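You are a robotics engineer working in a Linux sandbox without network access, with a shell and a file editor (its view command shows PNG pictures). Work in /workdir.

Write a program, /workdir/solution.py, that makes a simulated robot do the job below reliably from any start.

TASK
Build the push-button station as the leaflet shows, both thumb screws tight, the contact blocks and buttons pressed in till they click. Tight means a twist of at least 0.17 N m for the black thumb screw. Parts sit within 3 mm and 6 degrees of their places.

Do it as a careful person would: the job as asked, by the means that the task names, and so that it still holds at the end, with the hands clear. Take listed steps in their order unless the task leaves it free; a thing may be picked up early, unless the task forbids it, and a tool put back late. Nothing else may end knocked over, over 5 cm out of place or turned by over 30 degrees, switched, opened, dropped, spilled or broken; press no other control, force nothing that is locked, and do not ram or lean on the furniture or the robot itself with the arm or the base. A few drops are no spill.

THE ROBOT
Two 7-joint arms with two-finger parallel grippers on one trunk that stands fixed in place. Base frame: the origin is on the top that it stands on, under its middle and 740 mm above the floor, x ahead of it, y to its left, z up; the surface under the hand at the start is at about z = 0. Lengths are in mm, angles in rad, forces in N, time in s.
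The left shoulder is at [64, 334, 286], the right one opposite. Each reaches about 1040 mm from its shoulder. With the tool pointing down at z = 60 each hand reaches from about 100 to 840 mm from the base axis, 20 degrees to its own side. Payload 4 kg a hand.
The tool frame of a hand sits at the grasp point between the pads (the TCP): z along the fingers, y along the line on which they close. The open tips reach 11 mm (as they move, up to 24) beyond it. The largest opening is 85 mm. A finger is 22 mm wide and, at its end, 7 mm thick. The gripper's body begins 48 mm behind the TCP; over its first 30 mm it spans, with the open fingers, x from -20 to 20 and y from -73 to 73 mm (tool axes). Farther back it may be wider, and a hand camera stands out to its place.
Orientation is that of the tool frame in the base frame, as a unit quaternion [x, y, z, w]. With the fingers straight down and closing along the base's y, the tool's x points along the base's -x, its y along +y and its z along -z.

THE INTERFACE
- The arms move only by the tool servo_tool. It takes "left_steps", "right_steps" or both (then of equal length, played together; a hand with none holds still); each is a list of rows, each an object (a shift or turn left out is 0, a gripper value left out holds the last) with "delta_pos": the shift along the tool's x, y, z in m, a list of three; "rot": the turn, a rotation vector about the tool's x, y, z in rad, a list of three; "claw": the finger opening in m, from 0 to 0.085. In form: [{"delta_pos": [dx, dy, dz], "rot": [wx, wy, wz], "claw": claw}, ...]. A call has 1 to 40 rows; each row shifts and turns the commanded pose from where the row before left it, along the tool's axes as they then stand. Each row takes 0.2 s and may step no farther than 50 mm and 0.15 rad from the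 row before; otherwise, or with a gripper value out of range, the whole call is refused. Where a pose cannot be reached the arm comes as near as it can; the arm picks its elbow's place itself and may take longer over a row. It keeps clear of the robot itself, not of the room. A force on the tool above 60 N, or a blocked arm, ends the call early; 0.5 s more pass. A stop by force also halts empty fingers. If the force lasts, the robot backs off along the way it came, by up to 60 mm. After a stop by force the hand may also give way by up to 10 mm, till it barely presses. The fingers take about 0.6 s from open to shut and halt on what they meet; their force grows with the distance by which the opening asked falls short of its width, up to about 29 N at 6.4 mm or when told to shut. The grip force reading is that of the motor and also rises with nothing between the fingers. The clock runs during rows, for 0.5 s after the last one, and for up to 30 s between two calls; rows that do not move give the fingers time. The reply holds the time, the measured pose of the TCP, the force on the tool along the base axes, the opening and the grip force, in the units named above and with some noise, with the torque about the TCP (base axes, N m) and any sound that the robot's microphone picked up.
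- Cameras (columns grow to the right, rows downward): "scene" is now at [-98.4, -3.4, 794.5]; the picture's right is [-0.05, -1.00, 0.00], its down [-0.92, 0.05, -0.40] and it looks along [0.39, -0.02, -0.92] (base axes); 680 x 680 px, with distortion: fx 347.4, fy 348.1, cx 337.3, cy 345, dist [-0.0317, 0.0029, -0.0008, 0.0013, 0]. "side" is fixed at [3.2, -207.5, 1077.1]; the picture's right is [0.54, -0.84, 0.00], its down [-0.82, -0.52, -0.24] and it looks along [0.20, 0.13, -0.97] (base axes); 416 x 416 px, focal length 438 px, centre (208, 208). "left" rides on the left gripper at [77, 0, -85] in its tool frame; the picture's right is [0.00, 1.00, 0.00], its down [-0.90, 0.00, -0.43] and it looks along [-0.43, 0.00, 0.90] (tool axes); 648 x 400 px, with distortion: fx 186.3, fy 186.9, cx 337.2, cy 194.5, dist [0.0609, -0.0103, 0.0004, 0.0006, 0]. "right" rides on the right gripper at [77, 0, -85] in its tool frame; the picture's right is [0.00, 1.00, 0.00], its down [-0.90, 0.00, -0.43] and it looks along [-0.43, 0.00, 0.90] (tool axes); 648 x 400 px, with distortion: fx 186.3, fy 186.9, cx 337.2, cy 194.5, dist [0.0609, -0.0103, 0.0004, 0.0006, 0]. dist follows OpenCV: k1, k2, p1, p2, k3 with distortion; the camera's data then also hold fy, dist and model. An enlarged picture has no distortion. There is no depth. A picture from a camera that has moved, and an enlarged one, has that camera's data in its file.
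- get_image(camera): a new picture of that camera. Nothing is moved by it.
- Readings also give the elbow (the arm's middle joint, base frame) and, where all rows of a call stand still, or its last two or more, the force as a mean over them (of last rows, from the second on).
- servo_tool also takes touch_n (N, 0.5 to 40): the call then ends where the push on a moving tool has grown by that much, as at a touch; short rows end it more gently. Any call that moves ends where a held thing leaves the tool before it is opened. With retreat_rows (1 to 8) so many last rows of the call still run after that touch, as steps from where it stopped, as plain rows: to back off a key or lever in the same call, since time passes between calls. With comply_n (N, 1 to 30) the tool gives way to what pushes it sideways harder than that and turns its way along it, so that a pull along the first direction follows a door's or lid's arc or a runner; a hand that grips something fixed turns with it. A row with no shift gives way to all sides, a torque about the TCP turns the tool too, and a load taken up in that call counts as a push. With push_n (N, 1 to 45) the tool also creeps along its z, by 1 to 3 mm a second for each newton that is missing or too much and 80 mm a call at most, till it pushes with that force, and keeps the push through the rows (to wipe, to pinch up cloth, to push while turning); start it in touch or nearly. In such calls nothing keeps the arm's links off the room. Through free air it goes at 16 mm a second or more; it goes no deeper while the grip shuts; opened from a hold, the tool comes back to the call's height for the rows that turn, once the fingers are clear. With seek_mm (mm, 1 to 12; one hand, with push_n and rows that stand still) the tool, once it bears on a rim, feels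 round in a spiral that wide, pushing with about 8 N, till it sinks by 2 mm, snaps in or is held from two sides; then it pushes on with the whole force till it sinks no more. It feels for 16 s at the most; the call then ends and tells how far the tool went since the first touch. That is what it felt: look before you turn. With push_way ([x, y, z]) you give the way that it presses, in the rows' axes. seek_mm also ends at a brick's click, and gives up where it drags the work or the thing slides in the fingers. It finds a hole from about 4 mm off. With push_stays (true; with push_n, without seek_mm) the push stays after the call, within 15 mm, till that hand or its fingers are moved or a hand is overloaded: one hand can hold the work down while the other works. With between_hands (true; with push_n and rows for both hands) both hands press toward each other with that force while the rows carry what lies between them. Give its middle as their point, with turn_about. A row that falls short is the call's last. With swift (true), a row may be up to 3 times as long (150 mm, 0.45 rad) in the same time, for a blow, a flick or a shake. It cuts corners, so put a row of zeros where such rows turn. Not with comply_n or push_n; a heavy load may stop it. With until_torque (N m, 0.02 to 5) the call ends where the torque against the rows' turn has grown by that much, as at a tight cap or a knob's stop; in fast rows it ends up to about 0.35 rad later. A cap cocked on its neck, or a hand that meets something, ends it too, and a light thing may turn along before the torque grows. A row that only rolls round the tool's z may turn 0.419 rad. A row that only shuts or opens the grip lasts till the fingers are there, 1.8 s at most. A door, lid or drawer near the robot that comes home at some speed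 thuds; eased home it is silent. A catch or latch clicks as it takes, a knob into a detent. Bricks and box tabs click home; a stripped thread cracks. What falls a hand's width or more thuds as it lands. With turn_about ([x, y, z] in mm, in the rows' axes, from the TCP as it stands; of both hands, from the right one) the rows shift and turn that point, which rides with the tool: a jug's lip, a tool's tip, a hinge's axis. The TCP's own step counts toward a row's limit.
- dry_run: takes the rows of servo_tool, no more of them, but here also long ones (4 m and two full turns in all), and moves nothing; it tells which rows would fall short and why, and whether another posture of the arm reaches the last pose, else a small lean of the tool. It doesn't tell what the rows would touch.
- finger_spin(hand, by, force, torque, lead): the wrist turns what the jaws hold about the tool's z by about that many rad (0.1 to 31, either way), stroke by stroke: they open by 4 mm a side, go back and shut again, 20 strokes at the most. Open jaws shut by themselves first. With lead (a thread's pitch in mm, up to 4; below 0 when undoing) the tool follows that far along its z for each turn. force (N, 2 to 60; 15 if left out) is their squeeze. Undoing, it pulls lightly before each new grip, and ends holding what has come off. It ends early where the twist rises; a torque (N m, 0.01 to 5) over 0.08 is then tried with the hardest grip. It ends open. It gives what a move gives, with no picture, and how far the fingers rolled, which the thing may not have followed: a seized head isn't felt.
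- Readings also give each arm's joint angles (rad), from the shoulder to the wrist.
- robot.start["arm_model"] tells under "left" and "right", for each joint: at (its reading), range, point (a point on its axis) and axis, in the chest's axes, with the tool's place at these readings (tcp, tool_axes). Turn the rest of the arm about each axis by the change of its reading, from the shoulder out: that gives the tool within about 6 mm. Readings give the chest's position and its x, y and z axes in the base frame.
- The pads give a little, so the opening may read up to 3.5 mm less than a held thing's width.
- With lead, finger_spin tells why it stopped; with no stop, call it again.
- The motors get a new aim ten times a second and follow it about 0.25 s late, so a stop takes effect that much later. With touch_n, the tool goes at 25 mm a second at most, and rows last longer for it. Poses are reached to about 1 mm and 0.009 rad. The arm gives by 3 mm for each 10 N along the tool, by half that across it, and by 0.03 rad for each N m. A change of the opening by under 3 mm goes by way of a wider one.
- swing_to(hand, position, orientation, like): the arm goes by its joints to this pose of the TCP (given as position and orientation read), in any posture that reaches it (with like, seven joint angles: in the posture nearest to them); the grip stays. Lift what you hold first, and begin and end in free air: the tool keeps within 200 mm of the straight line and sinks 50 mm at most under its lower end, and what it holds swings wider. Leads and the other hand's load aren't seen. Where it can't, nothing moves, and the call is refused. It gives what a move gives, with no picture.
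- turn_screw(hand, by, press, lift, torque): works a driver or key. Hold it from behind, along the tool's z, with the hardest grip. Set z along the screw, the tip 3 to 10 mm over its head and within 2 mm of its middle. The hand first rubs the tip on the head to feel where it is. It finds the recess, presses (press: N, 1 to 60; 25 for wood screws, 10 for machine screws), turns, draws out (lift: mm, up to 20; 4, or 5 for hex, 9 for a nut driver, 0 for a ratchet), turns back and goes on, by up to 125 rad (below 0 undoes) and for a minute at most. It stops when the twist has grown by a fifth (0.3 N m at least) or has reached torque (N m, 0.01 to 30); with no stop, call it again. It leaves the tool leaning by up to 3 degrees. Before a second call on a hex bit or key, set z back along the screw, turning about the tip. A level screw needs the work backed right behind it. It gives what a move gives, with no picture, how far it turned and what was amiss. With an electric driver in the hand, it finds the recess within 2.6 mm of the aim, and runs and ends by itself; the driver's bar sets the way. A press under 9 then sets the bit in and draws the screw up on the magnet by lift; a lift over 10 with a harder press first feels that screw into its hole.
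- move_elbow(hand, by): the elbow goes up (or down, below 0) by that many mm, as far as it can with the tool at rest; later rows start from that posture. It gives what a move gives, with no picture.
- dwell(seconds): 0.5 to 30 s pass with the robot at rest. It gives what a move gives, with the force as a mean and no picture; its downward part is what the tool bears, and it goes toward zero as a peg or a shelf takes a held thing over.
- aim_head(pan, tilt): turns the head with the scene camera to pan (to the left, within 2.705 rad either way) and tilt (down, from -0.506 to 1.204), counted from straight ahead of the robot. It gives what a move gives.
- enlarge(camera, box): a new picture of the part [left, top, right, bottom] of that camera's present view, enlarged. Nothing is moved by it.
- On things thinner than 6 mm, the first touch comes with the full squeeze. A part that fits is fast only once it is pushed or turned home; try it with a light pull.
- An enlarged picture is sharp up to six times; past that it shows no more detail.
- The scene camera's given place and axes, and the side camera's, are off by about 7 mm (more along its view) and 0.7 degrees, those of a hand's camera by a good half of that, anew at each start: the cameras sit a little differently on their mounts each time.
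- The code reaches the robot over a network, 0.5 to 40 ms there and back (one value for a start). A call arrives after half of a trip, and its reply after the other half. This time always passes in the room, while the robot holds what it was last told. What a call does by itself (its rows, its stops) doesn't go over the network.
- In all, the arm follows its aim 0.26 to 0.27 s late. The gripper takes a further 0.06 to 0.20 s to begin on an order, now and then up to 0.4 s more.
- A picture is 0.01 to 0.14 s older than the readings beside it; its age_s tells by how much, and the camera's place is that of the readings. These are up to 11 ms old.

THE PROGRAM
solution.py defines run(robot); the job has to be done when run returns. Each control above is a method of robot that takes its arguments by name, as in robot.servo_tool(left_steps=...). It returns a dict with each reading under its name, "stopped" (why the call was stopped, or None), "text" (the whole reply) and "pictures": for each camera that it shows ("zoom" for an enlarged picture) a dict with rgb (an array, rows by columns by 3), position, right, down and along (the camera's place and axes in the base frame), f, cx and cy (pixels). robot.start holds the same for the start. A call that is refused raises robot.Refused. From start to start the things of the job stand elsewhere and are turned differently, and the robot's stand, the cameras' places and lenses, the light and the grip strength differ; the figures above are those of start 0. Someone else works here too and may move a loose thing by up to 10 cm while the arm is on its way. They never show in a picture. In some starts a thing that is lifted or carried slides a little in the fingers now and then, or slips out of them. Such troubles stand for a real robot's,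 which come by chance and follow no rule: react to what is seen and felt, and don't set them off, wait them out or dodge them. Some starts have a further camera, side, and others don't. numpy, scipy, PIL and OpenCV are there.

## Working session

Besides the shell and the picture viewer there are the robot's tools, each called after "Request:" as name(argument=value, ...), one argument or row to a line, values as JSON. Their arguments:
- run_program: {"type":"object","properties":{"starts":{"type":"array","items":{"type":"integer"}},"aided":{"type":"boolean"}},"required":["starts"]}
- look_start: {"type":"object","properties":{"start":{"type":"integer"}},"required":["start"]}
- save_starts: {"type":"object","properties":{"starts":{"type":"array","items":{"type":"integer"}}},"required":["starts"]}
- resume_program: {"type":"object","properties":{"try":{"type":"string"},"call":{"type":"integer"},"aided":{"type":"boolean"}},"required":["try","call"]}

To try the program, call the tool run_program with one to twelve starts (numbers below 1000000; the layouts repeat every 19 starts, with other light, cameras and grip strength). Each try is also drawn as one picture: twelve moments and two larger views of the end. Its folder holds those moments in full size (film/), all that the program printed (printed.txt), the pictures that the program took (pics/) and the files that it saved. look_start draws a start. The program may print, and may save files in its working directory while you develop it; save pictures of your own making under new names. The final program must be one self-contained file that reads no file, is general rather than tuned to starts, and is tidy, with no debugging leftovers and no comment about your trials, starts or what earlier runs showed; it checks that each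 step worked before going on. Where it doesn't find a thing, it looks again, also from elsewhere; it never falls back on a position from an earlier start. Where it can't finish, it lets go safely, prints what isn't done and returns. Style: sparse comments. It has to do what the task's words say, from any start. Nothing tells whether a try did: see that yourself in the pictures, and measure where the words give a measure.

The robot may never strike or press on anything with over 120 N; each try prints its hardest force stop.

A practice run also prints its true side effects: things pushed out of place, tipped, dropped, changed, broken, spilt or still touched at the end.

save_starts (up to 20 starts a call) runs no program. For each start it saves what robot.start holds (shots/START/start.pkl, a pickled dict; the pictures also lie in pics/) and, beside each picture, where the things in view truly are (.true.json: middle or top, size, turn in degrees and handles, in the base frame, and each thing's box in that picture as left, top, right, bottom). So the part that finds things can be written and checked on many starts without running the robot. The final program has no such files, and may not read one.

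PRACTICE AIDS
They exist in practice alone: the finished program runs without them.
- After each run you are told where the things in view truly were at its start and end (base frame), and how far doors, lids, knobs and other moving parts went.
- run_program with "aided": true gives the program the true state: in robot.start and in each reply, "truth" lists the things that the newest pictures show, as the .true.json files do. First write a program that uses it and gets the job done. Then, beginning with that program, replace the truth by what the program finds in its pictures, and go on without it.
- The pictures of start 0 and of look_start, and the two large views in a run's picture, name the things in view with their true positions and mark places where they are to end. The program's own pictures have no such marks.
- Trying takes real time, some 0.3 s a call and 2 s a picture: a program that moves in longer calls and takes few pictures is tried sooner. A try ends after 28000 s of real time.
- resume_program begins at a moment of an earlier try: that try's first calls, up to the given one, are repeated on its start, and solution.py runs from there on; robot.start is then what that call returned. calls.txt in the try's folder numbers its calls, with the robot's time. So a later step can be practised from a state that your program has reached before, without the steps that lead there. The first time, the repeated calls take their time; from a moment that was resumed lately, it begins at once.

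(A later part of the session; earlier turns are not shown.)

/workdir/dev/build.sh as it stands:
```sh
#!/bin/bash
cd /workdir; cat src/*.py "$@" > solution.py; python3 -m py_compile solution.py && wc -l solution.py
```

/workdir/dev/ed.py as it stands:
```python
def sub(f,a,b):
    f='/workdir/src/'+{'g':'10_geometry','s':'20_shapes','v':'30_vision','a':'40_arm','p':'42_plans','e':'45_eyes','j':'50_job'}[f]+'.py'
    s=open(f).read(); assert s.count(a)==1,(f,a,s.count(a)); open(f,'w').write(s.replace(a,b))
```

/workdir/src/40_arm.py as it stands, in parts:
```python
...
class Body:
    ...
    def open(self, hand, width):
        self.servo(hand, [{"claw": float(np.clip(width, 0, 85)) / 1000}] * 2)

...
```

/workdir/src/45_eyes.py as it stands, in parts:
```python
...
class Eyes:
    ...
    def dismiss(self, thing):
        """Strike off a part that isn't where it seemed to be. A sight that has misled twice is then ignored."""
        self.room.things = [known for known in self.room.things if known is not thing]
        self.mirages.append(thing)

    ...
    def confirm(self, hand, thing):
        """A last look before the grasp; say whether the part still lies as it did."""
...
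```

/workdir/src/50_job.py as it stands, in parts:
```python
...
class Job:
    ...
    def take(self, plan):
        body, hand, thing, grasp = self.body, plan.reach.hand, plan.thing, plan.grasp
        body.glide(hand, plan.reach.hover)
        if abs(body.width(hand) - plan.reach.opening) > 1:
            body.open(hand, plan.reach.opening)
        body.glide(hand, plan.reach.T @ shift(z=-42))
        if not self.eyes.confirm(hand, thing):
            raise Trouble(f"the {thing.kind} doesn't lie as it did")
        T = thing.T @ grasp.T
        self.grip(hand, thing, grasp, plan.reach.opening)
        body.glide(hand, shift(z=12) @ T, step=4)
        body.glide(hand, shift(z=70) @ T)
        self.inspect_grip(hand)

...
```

```bash
cd /workdir; python3 - <<'E'
exec(open('dev/ed.py').read())
sub('j','''        if not self.eyes.confirm(hand, thing):
''','''        if not self.eyes.confirm(hand, thing):
            self.eyes.dismiss(thing)
''')
E
dev/build.sh dev/spy.py; for r in runs/02[045]_* runs/032*; do grep -B40 -A25 -E "TROUBLE.*(left the|strangely)" $r/log.txt | grep -E "== (take|deliver|lay|hand_o)|TROUBLE|TAKEN|search_station|in_hand" | awk -v r=$r '/== /{ph=$4" "$5" "$6" "$7} /in_hand/{ph=ph"+"} /TROUBLE/{t=1; printf "\n%s %s [%s] %s", r,$1,ph,substr($0,21,50)} /TAKEN|search_station/{if(t){printf " -> %s",substr($0,19,70);t=0}}'; done | cut -c6-220; python3 dev/vw.py 033_start304 30r 30 34r 20
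```

```text
2571 solution.py

020_start192 191 [take   ] the left hand was stopped: stopped in row 3 (left  -> scene v61 TAKEN cover [394.  332.2  21.1] t173 s0.63 c7289 sc7290
020_start192 421 [deliver middle red plate] the left arm was stopped: stopped (left hand): the -> _station red plate v117 ['red plate [253.2 -19.4  64.5] t0 s0.93 c804 
020_start192 463 [take   ] the fingers missed the red plate
020_start193 503 [take   +] the green button sits strangely in the fingers -> scene v126 TAKEN green button [ 409.1 -316.1   13.5] t77 s0.68 c473 sc
020_start193 600 [take   ] the left hand was stopped: stopped in row 4 (left  -> scene v152 TAKEN blue button [ 401.5 -122.3   17.2] t0 s0.68 c459 sc97
025_start206 290 [take   ] the left hand was stopped: stopped in row 3 (left  -> scene v93 TAKEN cover [221.9 498.3  21. ] t7 s0.94 c3053 sc4745
025_start207 126 [deliver left green block] the left hand was stopped: stopped in row 2 (left  -> scene v56 TAKEN green block [ 280.  -151.9   25.2] t91 s0.73 c1043 sc1
032_start301 270 [deliver middle red block+] there is no room to look [46.0, 79.8] -> scene v82 TAKEN cover [225.  495.9  14.7] t6 s0.75 c3381 sc4374
032_start301 300 [take   ] the left hand was stopped: stopped in row 3 (left  -> scene v92 TAKEN cover [220.7 507.3  14.4] t179 s0.77 c2840 sc3567
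032_start304 231 [deliver left screw ] the right arm was stopped: stopped (right hand): t -> _station screw v88 ['blue button [ 314.8 -373.7   27.2] t0 s0.81 c458 
```

View /workdir/dev/out.png

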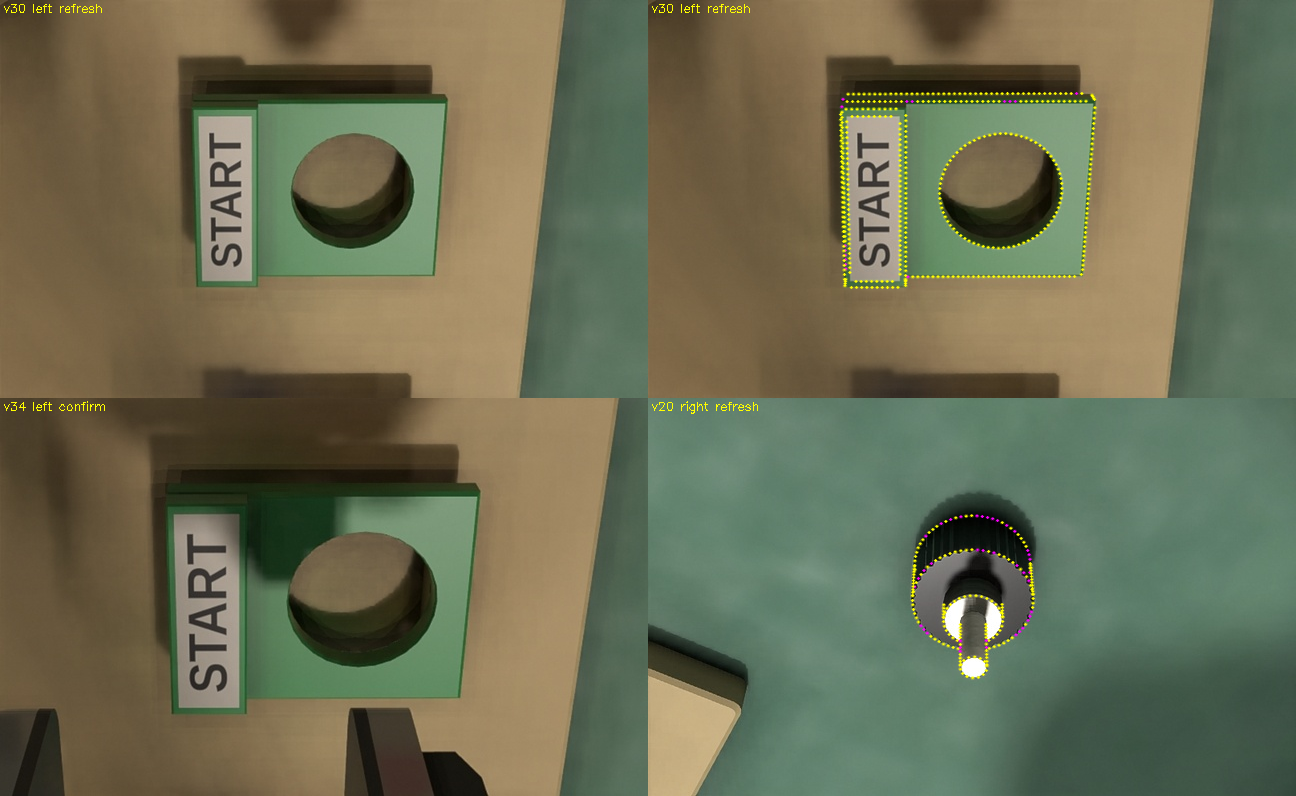

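```bash
cd /workdir && ls && wc -l src/*.py solution.py && cat dev/build.sh && cat dev/spy.py | head -80 && ls runs | tail -5
```

```text
__pycache__
dev
log.txt
pics
runs
shots
solution.py
src
src_bak1
src_bak2
src_bak3
src_bak4
start0
v
    81 src/10_geometry.py
   289 src/20_shapes.py
   397 src/30_vision.py
   453 src/40_arm.py
   351 src/42_plans.py
   368 src/45_eyes.py
   498 src/50_job.py
  2571 solution.py
  5008 total
#!/bin/bash
cd /workdir; cat src/*.py "$@" > solution.py; python3 -m py_compile solution.py && wc -l solution.py


# ---- development logging
import resource as _rs, pickle as _pk, time as _tm, traceback as _tb, functools as _ft, sys as _sys
np.set_printoptions(precision=1,suppress=True,linewidth=250)
_log=open('log.txt','w'); _views=[]; _S={'n':0,'job':None,'calls':0,'t0':_tm.time()}
def L(*a):
    j=_S['job']; print(f"{_S['calls']:4d} {j.body.reply['time'] if j else 0:6.0f}",*a,file=_log,flush=True)
def _P(T): return f"{T[:3,3]} t{np.degrees(tilt_of(T)):.1f} y{np.degrees(yaw_of(T)):.1f}"
def _wrap(cls,name,after=None,before=None):
    f=getattr(cls,name)
    @_ft.wraps(f)
    def g(self,*a,**k):
        c=before(self,*a,**k) if before else None
        r=f(self,*a,**k)
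        if after: after(self,r,c,*a,**k)
        return r
    setattr(cls,name,g)
def _view(self,v,c,name,*a,**k):
    _S['v']=v
    _views.append(dict(name=name,jpg=cv2.imencode('.jpg',v.rgb[...,::-1],[1,95])[1],f=v.f,centre=v.centre,base=v.base.copy(),mount=v.camera.mount.copy(),table=v.camera.table,width=v.width,
        joints={h:self.body.joints(h) for h in HANDS},widths={h:self.body.width(h) for h in HANDS},by=_sys._getframe(2).f_code.co_name,args=(a,k),
        things=[(t.kind,t.T.copy(),t.fitted,t.held) for t in self.room.things],edges=self.room.table.copy()))
_wrap(Eyes,'view',_view)
def V(*show):
    _views[-1]['show']=[(k,T.copy()) for k,T in show]; return f'v{len(_views)-1}'
_Match=Match.__init__
_oldrefine=refine
def refine(*a,**k):
    r=_oldrefine(*a,**k); _S['sup']=r[1][0]; return r
_oldalign=align
def align(*a,**k):
    r=_oldalign(*a,**k); _S['als']=_S.get('als',[])[-20:]+[r]; return r
_oldrec=recognise
def recognise(*a,**k):
    r=_oldrec(*a,**k); _S['rec']=r; return r
def _m(m): return f"{m.kind} {m.middle} t{np.degrees(tilt_of(m.T)):.0f} s{m.support:.2f} c{m.colour:.0f} sc{m.score:.0f}"
_wrap(Room,'add',lambda s,r,c,m:_S.update(added=m))
_wrap(Eyes,'adopt',lambda s,r,c,name,spot,kinds,seen:L('adopt',name,V((_S['rec'][0].kind,_S['rec'][0].T)),'TAKEN '+_m(_S['added']) if len(seen)>c else 'no '+_m(_S['rec'][0])),lambda s,n,sp,k,seen:len(seen))
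_wrap(Eyes,'scan',lambda s,r,c,name,spot,rad:L('scan',name,f'v{c[1]}',spot,'gone',[t.kind for t in c[0] if t not in s.room.things],'missing',s.missing()),lambda s,*a:(list(s.room.things),len(_views)))
_wrap(Eyes,'refresh',lambda s,r,c,h,t:L('refresh',V((t.kind,t.T if r else _S['rec'][0].T)),r,_m(_S['rec'][0]),'moved',t.middle-c,f't{np.degrees(tilt_of(t.T)):.0f} n{len(t.sightings)}'),lambda s,h,t:t.middle)
_wrap(Eyes,'confirm',lambda s,r,c,h,t:L('confirm',V((t.kind,t.T)),r,f"s{_S['sup']:.2f}",'moved',t.middle-c),lambda s,h,t:t.middle)
def _inh(s,r,c,h):
    l=s.body.load[h];n=inv(l.grasp.T);mid=l.thing.shape.middle
    L('in_hand',V((l.thing.kind,s.body.tool(h)@l.grip)),r,'change',apply(l.grip,mid)-apply(c,mid),np.degrees(rotvec(l.grip@inv(c))),'vs nominal',apply(l.grip,mid)-apply(n,mid),np.degrees(rotvec(l.grip@inv(n))),[f"{m.support:.2f}/{m.score:.0f}" for m in _S['ms']],'w',s.body.width(h))
def _inh0(s,h): _S['ms']=[]; return s.body.load[h].grip
_S['ms']=[]
def _mm(s,r,c,*a,**k): _S['ms']=_S['ms'][-7:]+[s]
_wrap(Match,'__init__',_mm)
_wrap(Eyes,'in_hand',_inh,_inh0)
def _st0(s,h,spot=None,without=None): _S['als']=[];return s.box.T
def _st(s,r,c,h,spot=None,without=None):
    d=inv(c)@s.box.T;best=max(_S['als'],key=lambda a:np.mean(a[1]))
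    L('station',V(*[(t.kind,t.T) for t in [s.box]+[u for u in s.all('cover') if u.fitted]]),'wide' if spot is None else 'near',r,np.array2string(np.r_[d[:2,3],np.degrees(yaw_of(d))],precision=2),[round(float(v),2) for v in best[1]],[round(float(v),2) for v in _S['als'][0][1]])
_wrap(Eyes,'station',_st,_st0)
_wrap(Eyes,'seat',lambda s,r,c,h,t:L('seat',V((t.kind,t.T if r is None else r)),t.kind,f"s{_S['sup']:.2f}",None if r is None else _P(inv(s.box.T)@r)))
_wrap(Eyes,'calibrate',lambda s,r,c,h,vs:L('calibrate',h,V(('box',s.box.T)),_P(s.box.T),(inv(c)@s.cameras[h].mount)[:3,3],np.degrees(rotvec(inv(c)@s.cameras[h].mount)),[f"{m.support:.2f}" for m in _S['ms']]),lambda s,h,v:s.cameras[h].mount)
_wrap(Eyes,'furnish',lambda s,r,c:L('furnish',s.room.table[:,2],'box',_P(r.T),f'{r.support:.2f}',[f'{t.kind} {_P(t.T)}' for t in s.room.things if t.sort in('board','leaflet')]))
_lean=lambda g:getattr(g,'lean',np.nan)
_oldplan=plan_for
def plan_for(body,parts,goal):
    t=_tm.time();p=_oldplan(body,parts,goal)
    L('PLAN',p and f"{p.thing.kind} {p.reach.hand} cost {p.cost:.1f}/{p.reach.cost:.1f} {f'w{p.grasp.width:.1f}+{p.reach.opening-p.grasp.width:.0f} lean {np.degrees(_lean(p.grasp)):.0f}' if p.grasp else f'by {apply(p.move,p.thing.middle)-p.thing.middle} {np.degrees(yaw_of(p.move)):.0f}'} slant {np.degrees(lean_of(p.reach.T)):.0f} {p.purpose} at {p.thing.middle}",f'{_tm.time()-t:.1f}s');return p
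def _trim(s,r,c,h,T,within=.3): (within<.6) and L('trim',_S['calls']-c[0],'from',c[1],'to',np.array2string((s.tool(h)-T)[:3,3],precision=2),f'{np.degrees(apart(s.tool(h),T)[1]):.2f}deg')
_wrap(Body,'trim',_trim,lambda s,h,T,within=.3:(_S['calls'],(s.tool(h)-T)[:3,3]))
def _txt(r): return ' / '.join(l for l in r['text'].splitlines() if not l.startswith(('left','right','time','chest','head','truth','scene','side')))[:330]
def _where(s,h):
    j=_S['job'];l=s.load[h];return _P(inv(j.eyes.box.T)@s.tool(h)@(l.grip if l else DOWN))
_wrap(Body,'push',lambda s,r,c,h,f,n,*a,**k:L('push',f,k or '',_where(s,h),'F',s.force(h),'w',s.width(h),_txt(s.reply)))
def _glide(s,r,c,h,T,step=30,touch=None):
    if r: L('touch','left',np.round(apart(s.tool(h),T)[0],1),_where(s,h),'F',s.force(h))
_wrap(Body,'glide',_glide)
for _n in ('take','deliver','lay_aside','fasten','recover','hunt','review','put_down','hand_over','drag','examine'):
    _wrap(Job,_n,None,lambda s,*a,_n=_n,**k:L('==',_n,*[getattr(x,'name','') for x in a]))
_wrap(Job,'advance',lambda s,r,c,slot:L('== end',slot.name,'part',bool(slot.part),'done',slot.done,f"real {_tm.time()-_S['t0']:.0f} cpu {_tm.process_time():.0f} peak {_rs.getrusage(0).ru_maxrss//1024} MB"))
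_wrap(Trouble,'__init__',lambda s,r,c,*a:L('TROUBLE',*a,[_S['job'].body.width(h) for h in HANDS]))
class _Robot:
    def __init__(s,r): s.r=r; s.start=r.start; s.Refused=r.Refused
    def __getattr__(s,n):
        def f(**k):
032_start305
032_start306
032_start307
033_start304
034_start192
```

Request:
run_program(
  starts=[308,309,310,311,312,313,314,315],
)

```text
start 308: the program ran to its end; ended at 1260 s after 654 calls; force stops 0; side effects: none; picture: runs/035_start308/film.png
truly, at the start (base frame, mm): station box middle [304.0, -60.0, 25.0], turned -90.0 degrees; station cover middle [406.0, 142.0, 16.0], turned -94.0 degrees; green legend plate middle [260.0, -307.0, 22.0], turned -90.0 degrees; red legend plate middle [260.0, -375.0, 22.0], turned -90.0 degrees; blue legend plate middle [260.0, -239.0, 22.0], turned -90.0 degrees; green contact block middle [368.0, 303.0, 27.0], turned 164.0 degrees; red contact block middle [338.0, 150.0, 27.0], turned -45.0 degrees; green contact block middle [266.0, 352.0, 17.0], turned 154.0 degrees; black thumb screw middle [313.0, 346.0, 16.0], turned 70.0 degrees; black thumb screw middle [249.0, 269.0, 26.0], turned -174.0 degrees; green push button middle [332.0, -348.0, 27.0], turned 71.0 degrees; red push button middle [294.0, -448.0, 25.0], turned 85.0 degrees; blue push button middle [192.0, -91.0, 17.0], turned 134.0 degrees; button board middle [314.0, -308.0, 16.0], turned -90.0 degrees; button station leaflet middle [587.0, -48.0, 133.0], turned -87.0 degrees; contact board middle [319.0, 200.0, 13.0], turned -90.0 degrees
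truly, at the end (base frame, mm): station box middle [304.0, -61.0, 25.0], turned -91.0 degrees; station cover middle [304.0, -61.0, 53.0], turned -91.0 degrees; green legend plate middle [307.0, -13.0, 63.0], turned -91.0 degrees; red legend plate middle [306.0, -61.0, 63.0], turned -91.0 degrees; blue legend plate middle [305.0, -109.0, 63.0], turned -91.0 degrees; green contact block middle [300.0, -13.0, 25.0], turned 89.0 degrees; red contact block middle [299.0, -60.0, 25.0], turned -90.0 degrees; green contact block middle [298.0, -108.0, 25.0], turned 89.0 degrees; black thumb screw middle [305.0, 26.0, 60.0], turned 20.0 degrees; black thumb screw middle [303.0, -148.0, 60.0], turned 147.0 degrees; green push button middle [300.0, -13.0, 60.0], turned 84.0 degrees; red push button middle [299.0, -61.0, 68.0], turned 85.0 degrees; blue push button middle [299.0, -109.0, 60.0], turned 103.0 degrees
226 ['left screw'] advance: Trouble("the screw doesn't lie as it did")
The station is built.

start 309: the program ran to its end; ended at 1338 s after 689 calls; force stops 0; side effects: none; picture: runs/035_start309/film.png
truly, at the start (base frame, mm): station box middle [341.0, 45.0, 25.0], turned -74.0 degrees; station cover middle [452.0, 336.0, 15.0], turned -175.0 degrees; green legend plate middle [266.0, -210.0, 22.0], turned -90.0 degrees; red legend plate middle [266.0, -278.0, 22.0], turned -90.0 degrees; blue legend plate middle [266.0, -142.0, 22.0], turned -90.0 degrees; green contact block middle [189.0, 254.0, 17.0], turned -142.0 degrees; red contact block middle [255.0, 366.0, 27.0], turned 56.0 degrees; green contact block middle [305.0, 324.0, 27.0], turned 174.0 degrees; black thumb screw middle [216.0, 413.0, 16.0], turned 102.0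 degrees; black thumb screw middle [156.0, 108.0, 16.0], turned 160.0 degrees; green push button middle [166.0, -62.0, 17.0], turned 38.0 degrees; red push button middle [449.0, -280.0, 25.0], turned -107.0 degrees; blue push button middle [389.0, -179.0, 27.0], turned -56.0 degrees; button station leaflet middle [588.0, 68.0, 133.0], turned -89.0 degrees; button board middle [319.0, -210.0, 16.0], turned -90.0 degrees; contact board middle [323.0, 310.0, 13.0], turned -91.0 degrees
truly, at the end (base frame, mm): station box middle [345.0, 49.0, 25.0], turned -75.0 degrees; station cover middle [345.0, 49.0, 53.0], turned -75.0 degrees; green legend plate middle [334.0, 95.0, 63.0], turned -75.0 degrees; red legend plate middle [346.0, 49.0, 63.0], turned -75.0 degrees; blue legend plate middle [359.0, 3.0, 63.0], turned -75.0 degrees; green contact block middle [353.0, 2.0, 25.0], turned -75.0 degrees; red contact block middle [340.0, 48.0, 25.0], turned 104.0 degrees; green contact block middle [328.0, 94.0, 25.0], turned -75.0 degrees; black thumb screw middle [368.0, -35.0, 60.0], turned 38.0 degrees; black thumb screw middle [322.0, 133.0, 60.0], turned 117.0 degrees; green push button middle [327.0, 94.0, 60.0], turned 38.0 degrees; red push button middle [340.0, 48.0, 68.0], turned -106.0 degrees; blue push button middle [352.0, 1.0, 60.0], turned -56.0 degrees
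301 ['right screw'] advance: Trouble("the screw doesn't lie as it did")
The station is built.

start 310: the program ran to its end; ended at 1129 s after 566 calls; force stops 0; side effects: none; picture: runs/035_start310/film.png
truly, at the start (base frame, mm): station box middle [311.0, -11.0, 25.0], turned -92.0 degrees; station cover middle [344.0, 420.0, 13.0], turned 120.0 degrees; green legend plate middle [250.0, -250.0, 22.0], turned -92.0 degrees; red legend plate middle [248.0, -318.0, 22.0], turned -92.0 degrees; blue legend plate middle [253.0, -182.0, 22.0], turned -92.0 degrees; green contact block middle [171.0, -18.0, 17.0], turned 153.0 degrees; red contact block middle [211.0, 96.0, 17.0], turned -65.0 degrees; green contact block middle [417.0, 209.0, 27.0], turned -66.0 degrees; black thumb screw middle [193.0, 224.0, 16.0], turned 177.0 degrees; black thumb screw middle [399.0, 97.0, 16.0], turned 31.0 degrees; green push button middle [395.0, -345.0, 27.0], turned -7.0 degrees; red push button middle [147.0, -120.0, 25.0], turned 58.0 degrees; blue push button middle [209.0, -398.0, 17.0], turned -95.0 degrees; button station leaflet middle [577.0, 91.0, 133.0], turned -87.0 degrees; button board middle [304.0, -252.0, 16.0], turned -92.0 degrees; contact board middle [319.0, 250.0, 13.0], turned -90.0 degrees
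truly, at the end (base frame, mm): station box middle [310.0, -10.0, 25.0], turned -91.0 degrees; station cover middle [311.0, -11.0, 53.0], turned -91.0 degrees; green legend plate middle [314.0, 38.0, 63.0], turned -91.0 degrees; red legend plate middle [312.0, -11.0, 63.0], turned -91.0 degrees; blue legend plate middle [311.0, -59.0, 63.0], turned -92.0 degrees; green contact block middle [304.0, -58.0, 25.0], turned 88.0 degrees; red contact block middle [305.0, -10.0, 25.0], turned 89.0 degrees; green contact block middle [307.0, 38.0, 25.0], turned -92.0 degrees; black thumb screw middle [308.0, -97.0, 60.0], turned 130.0 degrees; black thumb screw middle [313.0, 77.0, 60.0], turned -10.0 degrees; green push button middle [307.0, 38.0, 60.0], turned -8.0 degrees; red push button middle [306.0, -10.0, 68.0], turned 56.0 degrees; blue push button middle [304.0, -58.0, 60.0], turned -96.0 degrees
The station is built.

start 311: the program ran to its end; ended at 1164 s after 576 calls; force stops 0; side effects: none; picture: runs/035_start311/film.png
truly, at the start (base frame, mm): station box middle [297.0, -8.0, 25.0], turned -90.0 degrees; station cover middle [342.0, 328.0, 17.0], turned 73.0 degrees; green legend plate middle [268.0, -281.0, 22.0], turned -86.0 degrees; red legend plate middle [273.0, -349.0, 22.0], turned -86.0 degrees; blue legend plate middle [263.0, -214.0, 22.0], turned -86.0 degrees; green contact block middle [186.0, -43.0, 17.0], turned -122.0 degrees; red contact block middle [205.0, 15.0, 17.0], turned -167.0 degrees; green contact block middle [186.0, 326.0, 17.0], turned -125.0 degrees; black thumb screw middle [253.0, 215.0, 26.0], turned 101.0 degrees; black thumb screw middle [448.0, 277.0, 16.0], turned 0.0 degrees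; green push button middle [404.0, -51.0, 17.0], turned 129.0 degrees; red push button middle [381.0, -371.0, 35.0], turned -60.0 degrees; blue push button middle [328.0, -265.0, 27.0], turned 115.0 degrees; button station leaflet middle [582.0, 24.0, 133.0], turned -81.0 degrees; button board middle [321.0, -278.0, 16.0], turned -86.0 degrees; contact board middle [319.0, 250.0, 13.0], turned -90.0 degrees
truly, at the end (base frame, mm): station box middle [296.0, -8.0, 25.0], turned -89.0 degrees; station cover middle [296.0, -9.0, 53.0], turned -89.0 degrees; green legend plate middle [297.0, 39.0, 63.0], turned -89.0 degrees; red legend plate middle [298.0, -8.0, 63.0], turned -89.0 degrees; blue legend plate middle [298.0, -57.0, 63.0], turned -90.0 degrees; green contact block middle [291.0, 39.0, 25.0], turned 91.0 degrees; red contact block middle [291.0, -9.0, 25.0], turned -90.0 degrees; green contact block middle [292.0, -57.0, 25.0], turned -89.0 degrees; black thumb screw middle [297.0, -95.0, 60.0], turned 68.0 degrees; black thumb screw middle [295.0, 79.0, 60.0], turned -39.0 degrees; green push button middle [291.0, 39.0, 60.0], turned 99.0 degrees; red push button middle [291.0, -9.0, 68.0], turned -60.0 degrees; blue push button middle [292.0, -57.0, 60.0], turned 115.0 degrees
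The station is built.

start 312: the program ran to its end; ended at 1241 s after 627 calls; force stops 0; side effects: none; picture: runs/035_start312/film.png
truly, at the start (base frame, mm): station box middle [241.0, 46.0, 25.0], turned 25.0 degrees; station cover middle [381.0, 452.0, 14.0], turned 98.0 degrees; green legend plate middle [312.0, -178.0, 22.0], turned -93.0 degrees; red legend plate middle [309.0, -246.0, 22.0], turned -93.0 degrees; blue legend plate middle [316.0, -110.0, 22.0], turned -93.0 degrees; green contact block middle [270.0, 467.0, 17.0], turned -2.0 degrees; red contact block middle [159.0, 315.0, 17.0], turned -22.0 degrees; green contact block middle [441.0, 115.0, 17.0], turned -111.0 degrees; black thumb screw middle [235.0, 191.0, 26.0], turned 80.0 degrees; black thumb screw middle [296.0, 311.0, 26.0], turned -42.0 degrees; green push button middle [399.0, -13.0, 17.0], turned 50.0 degrees; red push button middle [245.0, -373.0, 25.0], turned 173.0 degrees; blue push button middle [178.0, -226.0, 17.0], turned -59.0 degrees; button board middle [366.0, -180.0, 16.0], turned -93.0 degrees; button station leaflet middle [609.0, 63.0, 133.0], turned -90.0 degrees; contact board middle [334.0, 296.0, 13.0], turned -91.0 degrees
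truly, at the end (base frame, mm): station box middle [242.0, 46.0, 25.0], turned 26.0 degrees; station cover middle [242.0, 46.0, 53.0], turned 26.0 degrees; green legend plate middle [198.0, 27.0, 63.0], turned 25.0 degrees; red legend plate middle [241.0, 48.0, 63.0], turned 26.0 degrees; blue legend plate middle [285.0, 69.0, 63.0], turned 26.0 degrees; green contact block middle [288.0, 62.0, 25.0], turned 25.0 degrees; red contact block middle [244.0, 41.0, 25.0], turned -154.0 degrees; green contact block middle [201.0, 21.0, 25.0], turned -154.0 degrees; black thumb screw middle [164.0, 8.0, 60.0], turned 36.0 degrees; black thumb screw middle [321.0, 83.0, 60.0], turned -82.0 degrees; green push button middle [201.0, 21.0, 60.0], turned 45.0 degrees; red push button middle [244.0, 41.0, 68.0], turned 168.0 degrees; blue push button middle [287.0, 62.0, 60.0], turned -60.0 degrees
463 ['right blue plate'] advance: Trouble('the right arm was stopped: stopped (right hand): the held thing left the tool; the commanded pose is now the measured one')
The station is built.

start 313: the program ran to its end; ended at 1387 s after 720 calls; force stops 0; side effects: none; picture: runs/035_start313/film.png
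truly, at the start (base frame, mm): station box middle [297.0, 8.0, 25.0], turned -88.0 degrees; station cover middle [422.0, 164.0, 15.0], turned 82.0 degrees; green legend plate middle [266.0, -260.0, 22.0], turned -90.0 degrees; red legend plate middle [266.0, -328.0, 22.0], turned -90.0 degrees; blue legend plate middle [266.0, -192.0, 22.0], turned -90.0 degrees; green contact block middle [179.0, 231.0, 17.0], turned -169.0 degrees; red contact block middle [198.0, 408.0, 17.0], turned 6.0 degrees; green contact block middle [392.0, 401.0, 11.0], turned 94.0 degrees; black thumb screw middle [200.0, 314.0, 16.0], turned 178.0 degrees; black thumb screw middle [153.0, 353.0, 16.0], turned 6.0 degrees; green push button middle [195.0, -125.0, 17.0], turned -13.0 degrees; red push button middle [308.0, -393.0, 25.0], turned 142.0 degrees; blue push button middle [498.0, -278.0, 17.0], turned 46.0 degrees; button station leaflet middle [587.0, 26.0, 133.0], turned -91.0 degrees; contact board middle [331.0, 257.0, 13.0], turned -92.0 degrees; button board middle [319.0, -260.0, 16.0], turned -90.0 degrees
truly, at the end (base frame, mm): station box middle [294.0, 7.0, 25.0], turned -87.0 degrees; station cover middle [294.0, 7.0, 53.0], turned -87.0 degrees; green legend plate middle [293.0, 55.0, 63.0], turned -88.0 degrees; red legend plate middle [295.0, 7.0, 63.0], turned -87.0 degrees; blue legend plate middle [297.0, -41.0, 63.0], turned -87.0 degrees; green contact block middle [287.0, 54.0, 25.0], turned -87.0 degrees; red contact block middle [289.0, 7.0, 25.0], turned -87.0 degrees; green contact block middle [291.0, -41.0, 25.0], turned -88.0 degrees; black thumb screw middle [290.0, 94.0, 60.0], turned 139.0 degrees; black thumb screw middle [298.0, -80.0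, 60.0], turned -42.0 degrees; green push button middle [286.0, 54.0, 60.0], turned -10.0 degrees; red push button middle [289.0, 6.0, 68.0], turned 144.0 degrees; blue push button middle [291.0, -42.0, 60.0], turned -73.0 degrees
The station is built.

start 314: the program ran to its end; ended at 1333 s after 693 calls; force stops 0; side effects: none; picture: runs/035_start314/film.png
truly, at the start (base frame, mm): station box middle [304.0, -60.0, 25.0], turned -90.0 degrees; station cover middle [407.0, 172.0, 17.0], turned 78.0 degrees; green legend plate middle [266.0, -310.0, 22.0], turned -90.0 degrees; red legend plate middle [266.0, -378.0, 22.0], turned -90.0 degrees; blue legend plate middle [266.0, -242.0, 22.0], turned -90.0 degrees; green contact block middle [395.0, -75.0, 17.0], turned 95.0 degrees; red contact block middle [287.0, 309.0, 27.0], turned 28.0 degrees; green contact block middle [193.0, 174.0, 11.0], turned -16.0 degrees; black thumb screw middle [206.0, 217.0, 16.0], turned 59.0 degrees; black thumb screw middle [178.0, 63.0, 16.0], turned -134.0 degrees; green push button middle [228.0, -441.0, 17.0], turned -154.0 degrees; red push button middle [166.0, -314.0, 25.0], turned -77.0 degrees; blue push button middle [198.0, -69.0, 17.0], turned -154.0 degrees; button station leaflet middle [604.0, -79.0, 133.0], turned -89.0 degrees; button board middle [319.0, -310.0, 16.0], turned -90.0 degrees; contact board middle [323.0, 203.0, 13.0], turned -89.0 degrees
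truly, at the end (base frame, mm): station box middle [303.0, -56.0, 25.0], turned -90.0 degrees; station cover middle [304.0, -56.0, 53.0], turned -90.0 degrees; green legend plate middle [305.0, -8.0, 63.0], turned -90.0 degrees; red legend plate middle [305.0, -56.0, 63.0], turned -90.0 degrees; blue legend plate middle [306.0, -104.0, 63.0], turned -90.0 degrees; green contact block middle [298.0, -8.0, 25.0], turned -90.0 degrees; red contact block middle [298.0, -56.0, 25.0], turned -89.0 degrees; green contact block middle [299.0, -104.0, 25.0], turned 90.0 degrees; black thumb screw middle [304.0, -143.0, 60.0], turned -156.0 degrees; black thumb screw middle [303.0, 31.0, 60.0], turned -169.0 degrees; green push button middle [298.0, -8.0, 60.0], turned -34.0 degrees; red push button middle [299.0, -56.0, 68.0], turned -76.0 degrees; blue push button middle [299.0, -104.0, 60.0], turned -154.0 degrees
The station is built.

start 315: the program ran to its end; ended at 1289 s after 633 calls; force stops 0; side effects: none; picture: runs/035_start315/film.png
truly, at the start (base frame, mm): station box middle [304.0, -10.0, 25.0], turned -90.0 degrees; station cover middle [422.0, 291.0, 16.0], turned 95.0 degrees; green legend plate middle [262.0, -270.0, 22.0], turned -92.0 degrees; red legend plate middle [259.0, -338.0, 22.0], turned -92.0 degrees; blue legend plate middle [265.0, -202.0, 22.0], turned -92.0 degrees; green contact block middle [200.0, 5.0, 17.0], turned -83.0 degrees; red contact block middle [202.0, 294.0, 22.0], turned 115.0 degrees; green contact block middle [162.0, 123.0, 17.0], turned 30.0 degrees; black thumb screw middle [223.0, 111.0, 16.0], turned -157.0 degrees; black thumb screw middle [200.0, 395.0, 16.0], turned 12.0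 degrees; green push button middle [386.0, -61.0, 17.0], turned 86.0 degrees; red push button middle [232.0, -395.0, 25.0], turned 143.0 degrees; blue push button middle [446.0, 6.0, 17.0], turned -56.0 degrees; button station leaflet middle [600.0, 0.0, 133.0], turned -86.0 degrees; button board middle [316.0, -272.0, 16.0], turned -92.0 degrees; contact board middle [319.0, 250.0, 13.0], turned -90.0 degrees
truly, at the end (base frame, mm): station box middle [303.0, -10.0, 25.0], turned -90.0 degrees; station cover middle [304.0, -10.0, 53.0], turned -90.0 degrees; green legend plate middle [305.0, 38.0, 63.0], turned -90.0 degrees; red legend plate middle [305.0, -10.0, 63.0], turned -90.0 degrees; blue legend plate middle [305.0, -58.0, 63.0], turned -90.0 degrees; green contact block middle [298.0, 38.0, 25.0], turned 90.0 degrees; red contact block middle [298.0, -10.0, 25.0], turned 90.0 degrees; green contact block middle [299.0, -58.0, 25.0], turned -89.0 degrees; black thumb screw middle [303.0, 77.0, 60.0], turned 163.0 degrees; black thumb screw middle [304.0, -97.0, 60.0], turned -22.0 degrees; green push button middle [299.0, 38.0, 60.0], turned 70.0 degrees; red push button middle [299.0, -10.0, 68.0], turned 147.0 degrees; blue push button middle [299.0, -58.0, 60.0], turned -41.0 degrees
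The station is built.
```

View /workdir/runs/035_start312/film.png

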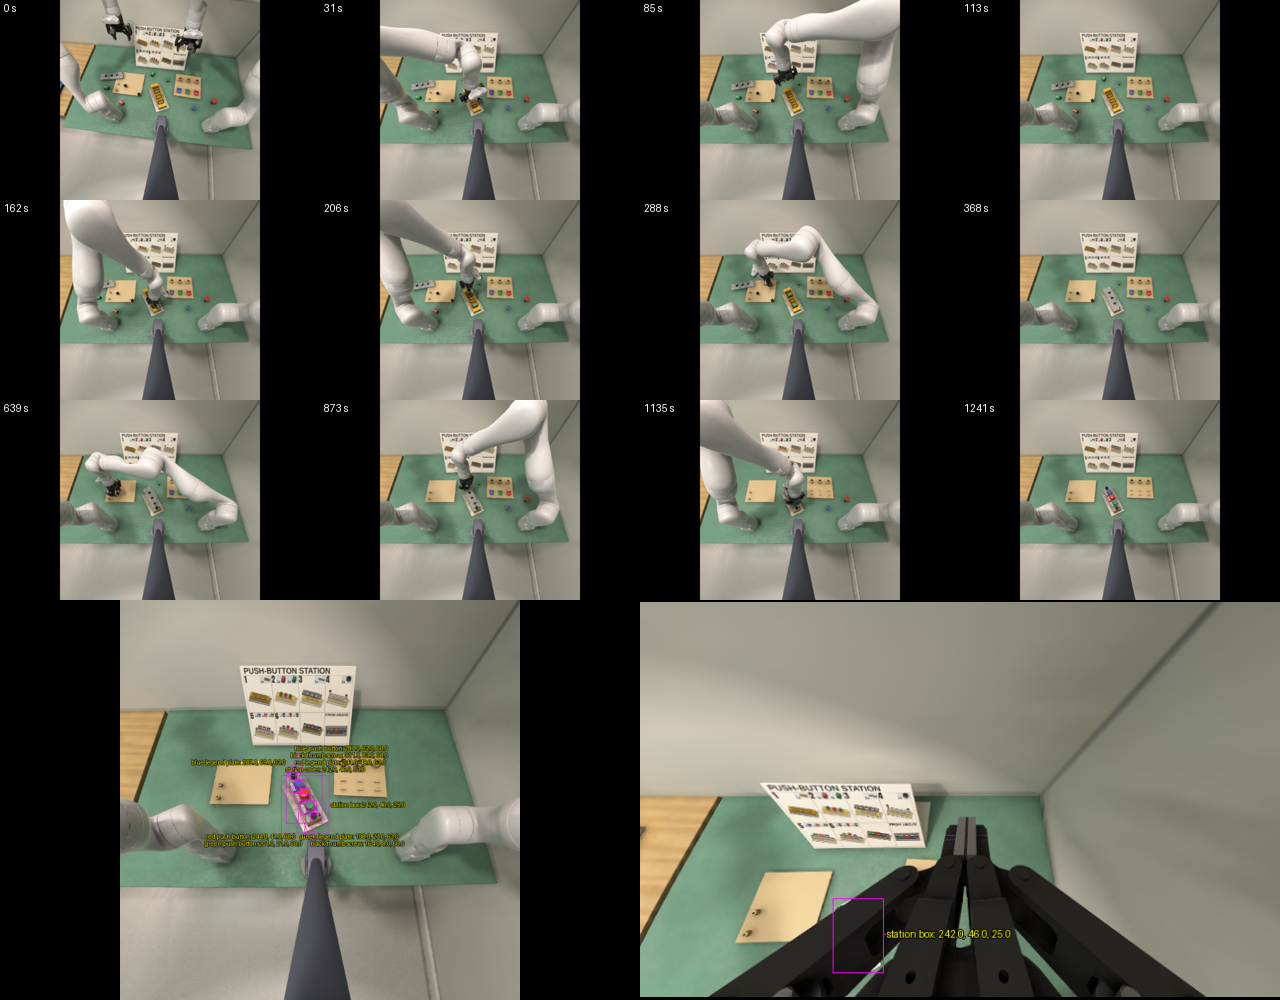

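```bash
cd /workdir && for r in runs/035_*; do echo "== $r"; grep -n -E "TROUBLE|== (recover|hunt|review|fasten|drag|hand_over|examine|lay_aside)" $r/log.txt | cut -c1-170; done; sed -n 80,140p dev/spy.py
```

```text
== runs/035_start308
6:  40    101 == hunt  
109: 226    342 TROUBLE the screw doesn't lie as it did [25.7, 36.7]
110: 226    342 == recover
111: 230    347 == hunt 
116: 235    351 == review
166: 347    694 == fasten right screw
== runs/035_start309
6:  40    104 == hunt  
134: 301    642 TROUBLE the screw doesn't lie as it did [61.4, 31.6]
135: 301    642 == recover
136: 305    646 == hunt 
148: 327    682 == review
162: 351    740 == lay_aside 
188: 411    817 == fasten right screw
== runs/035_start310
6:  40    102 == hunt  
== runs/035_start311
6:  40    104 == hunt  
== runs/035_start312
6:  40     99 == hunt  
69: 151    247 == lay_aside 
218: 463   1024 TROUBLE the right arm was stopped: stopped (right hand): the held thing left the tool; the commanded pose is now the measured one [61.7, 0.0]
219: 463   1024 == recover
220: 465   1025 == hunt 
225: 470   1030 == review
== runs/035_start313
6:  40    101 == hunt  
52: 120    214 == lay_aside 
162: 364    720 == fasten right screw
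265: 589   1200 == hand_over 
270: 608   1229 == lay_aside 
== runs/035_start314
6:  40    103 == hunt  
51: 111    199 == lay_aside 
67: 146    245 == lay_aside 
84: 177    299 == lay_aside 
192: 423    801 == fasten right screw
== runs/035_start315
6:  40    101 == hunt  
72: 147    247 == lay_aside 
121: 242    382 == examine 
172: 358    744 == fasten right screw
        def f(**k):
            _S['calls']+=1
            try: r=getattr(s.r,n)(**k)
            except s.Refused as e: L('REFUSED',n,str(e)[:200]); raise
            if n=='finger_spin':
                b=_S['job'].body;h=k['hand'];q=b.joints(h)[6];b.reply=r;L('spin',k['by'],_where(b,h),'j7',q,r[h+'_joint angles'][6],'w',b.width(h),_txt(r))
            elif n=='dry_run':
                if 'short' in r['text']: L('dry',r['text'][:250])
            elif n!='enlarge' and 'push_n' not in k and _txt(r).strip() and not ('touch_n' in k and 'heard' not in r['text']) and n!='aim_head': L('said',n,_txt(r))
            return r
        return f
import io as _io
_G=globals()
class _Pk(_pk.Pickler):
    def persistent_id(s,o):
        if isinstance(o,Shape): return ('shape',[k for k in SHAPES if SHAPES[k] is o][0])
        if isinstance(o,_Robot): return ('robot',0)
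        if isinstance(o,Clues): return ('robot',0)
        if isinstance(o,type) and _G.get(o.__name__) is o and o.__module__==Job.__module__: return ('cls',o.__name__)
class _Un(_pk.Unpickler):
    def persistent_load(s,p): return SHAPES[p[1]] if p[0]=='shape' else _S['robot'] if p[0]=='robot' else _G[p[1]]
def _dump(s,slot):
    s.body.reply={k:v for k,v in s.body.reply.items() if k!='pictures'}
    try:
        with open(f"state_{_S['calls']}.pkl",'wb') as f: _Pk(f).dump(s)
    except Exception as e: L('dump failed',e)
    L('== begin',slot.name,'try',slot.tries)
_wrap(Job,'advance',None,_dump)
def _attempt(self,step,*a):
    try: step(*a)
    except Exception as e:
        print(f"{_S['calls']} {[getattr(x,'name','') for x in a]} {step.__name__}: {e!r}"[:200])
        if not isinstance(e,Trouble): L('EXCEPTION',_tb.format_exc())
        return False
    return True
Job.attempt=_attempt
_wrap(Body,'can_reach',lambda s,r,c,re,*a:r or L('BARRED',re.hand,_P(re.T)))
_wrap(Eyes,'search_station',lambda s,r,c,n,k:L('search_station',k,f'v{len(_views)-1}',[_m(_S['added']) for t in s.loose(k)]))
_wrap(Eyes,'find_station',lambda s,r,c:L('find_station',V(('box',s.box.T)),_P(s.box.T)))
_wrap(Eyes,'dismiss',lambda s,r,c,t:L('dismiss',t.kind,t.middle))
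_wrap(Job,'__init__',lambda s,r,c,robot:_S.update(job=s))
TRIES=12
_oldrun=run
def run(robot):
    _S['robot']=_Robot(robot)
    try:
        if 'RESUME' in _G:
            job=_S['job']=_Un(open(RESUME if isinstance(RESUME,str) else RESUME[min(RESUME,key=lambda t:abs(t-robot.start['time']))],'rb')).load();job.hunts=getattr(job,'hunts',0);job.eyes.mirages=[]
            for s in job.slots: s.tries=0
            for t in job.room.things: t.sightings=[];t.support=getattr(t,"support",1.0)
            job.work();print('undone',[s.name for s in job.undone()])
        else: _oldrun(_S['robot'])
    except Exception: _tb.print_exc(limit=-4); L(_tb.format_exc())
    L('END',f"real {_tm.time()-_S['t0']:.0f}")
    _pk.dump(dict(views=_views,start={k:v for k,v in robot.start.items() if k not in('pictures','truth')}),open('views.pkl','wb'))
```

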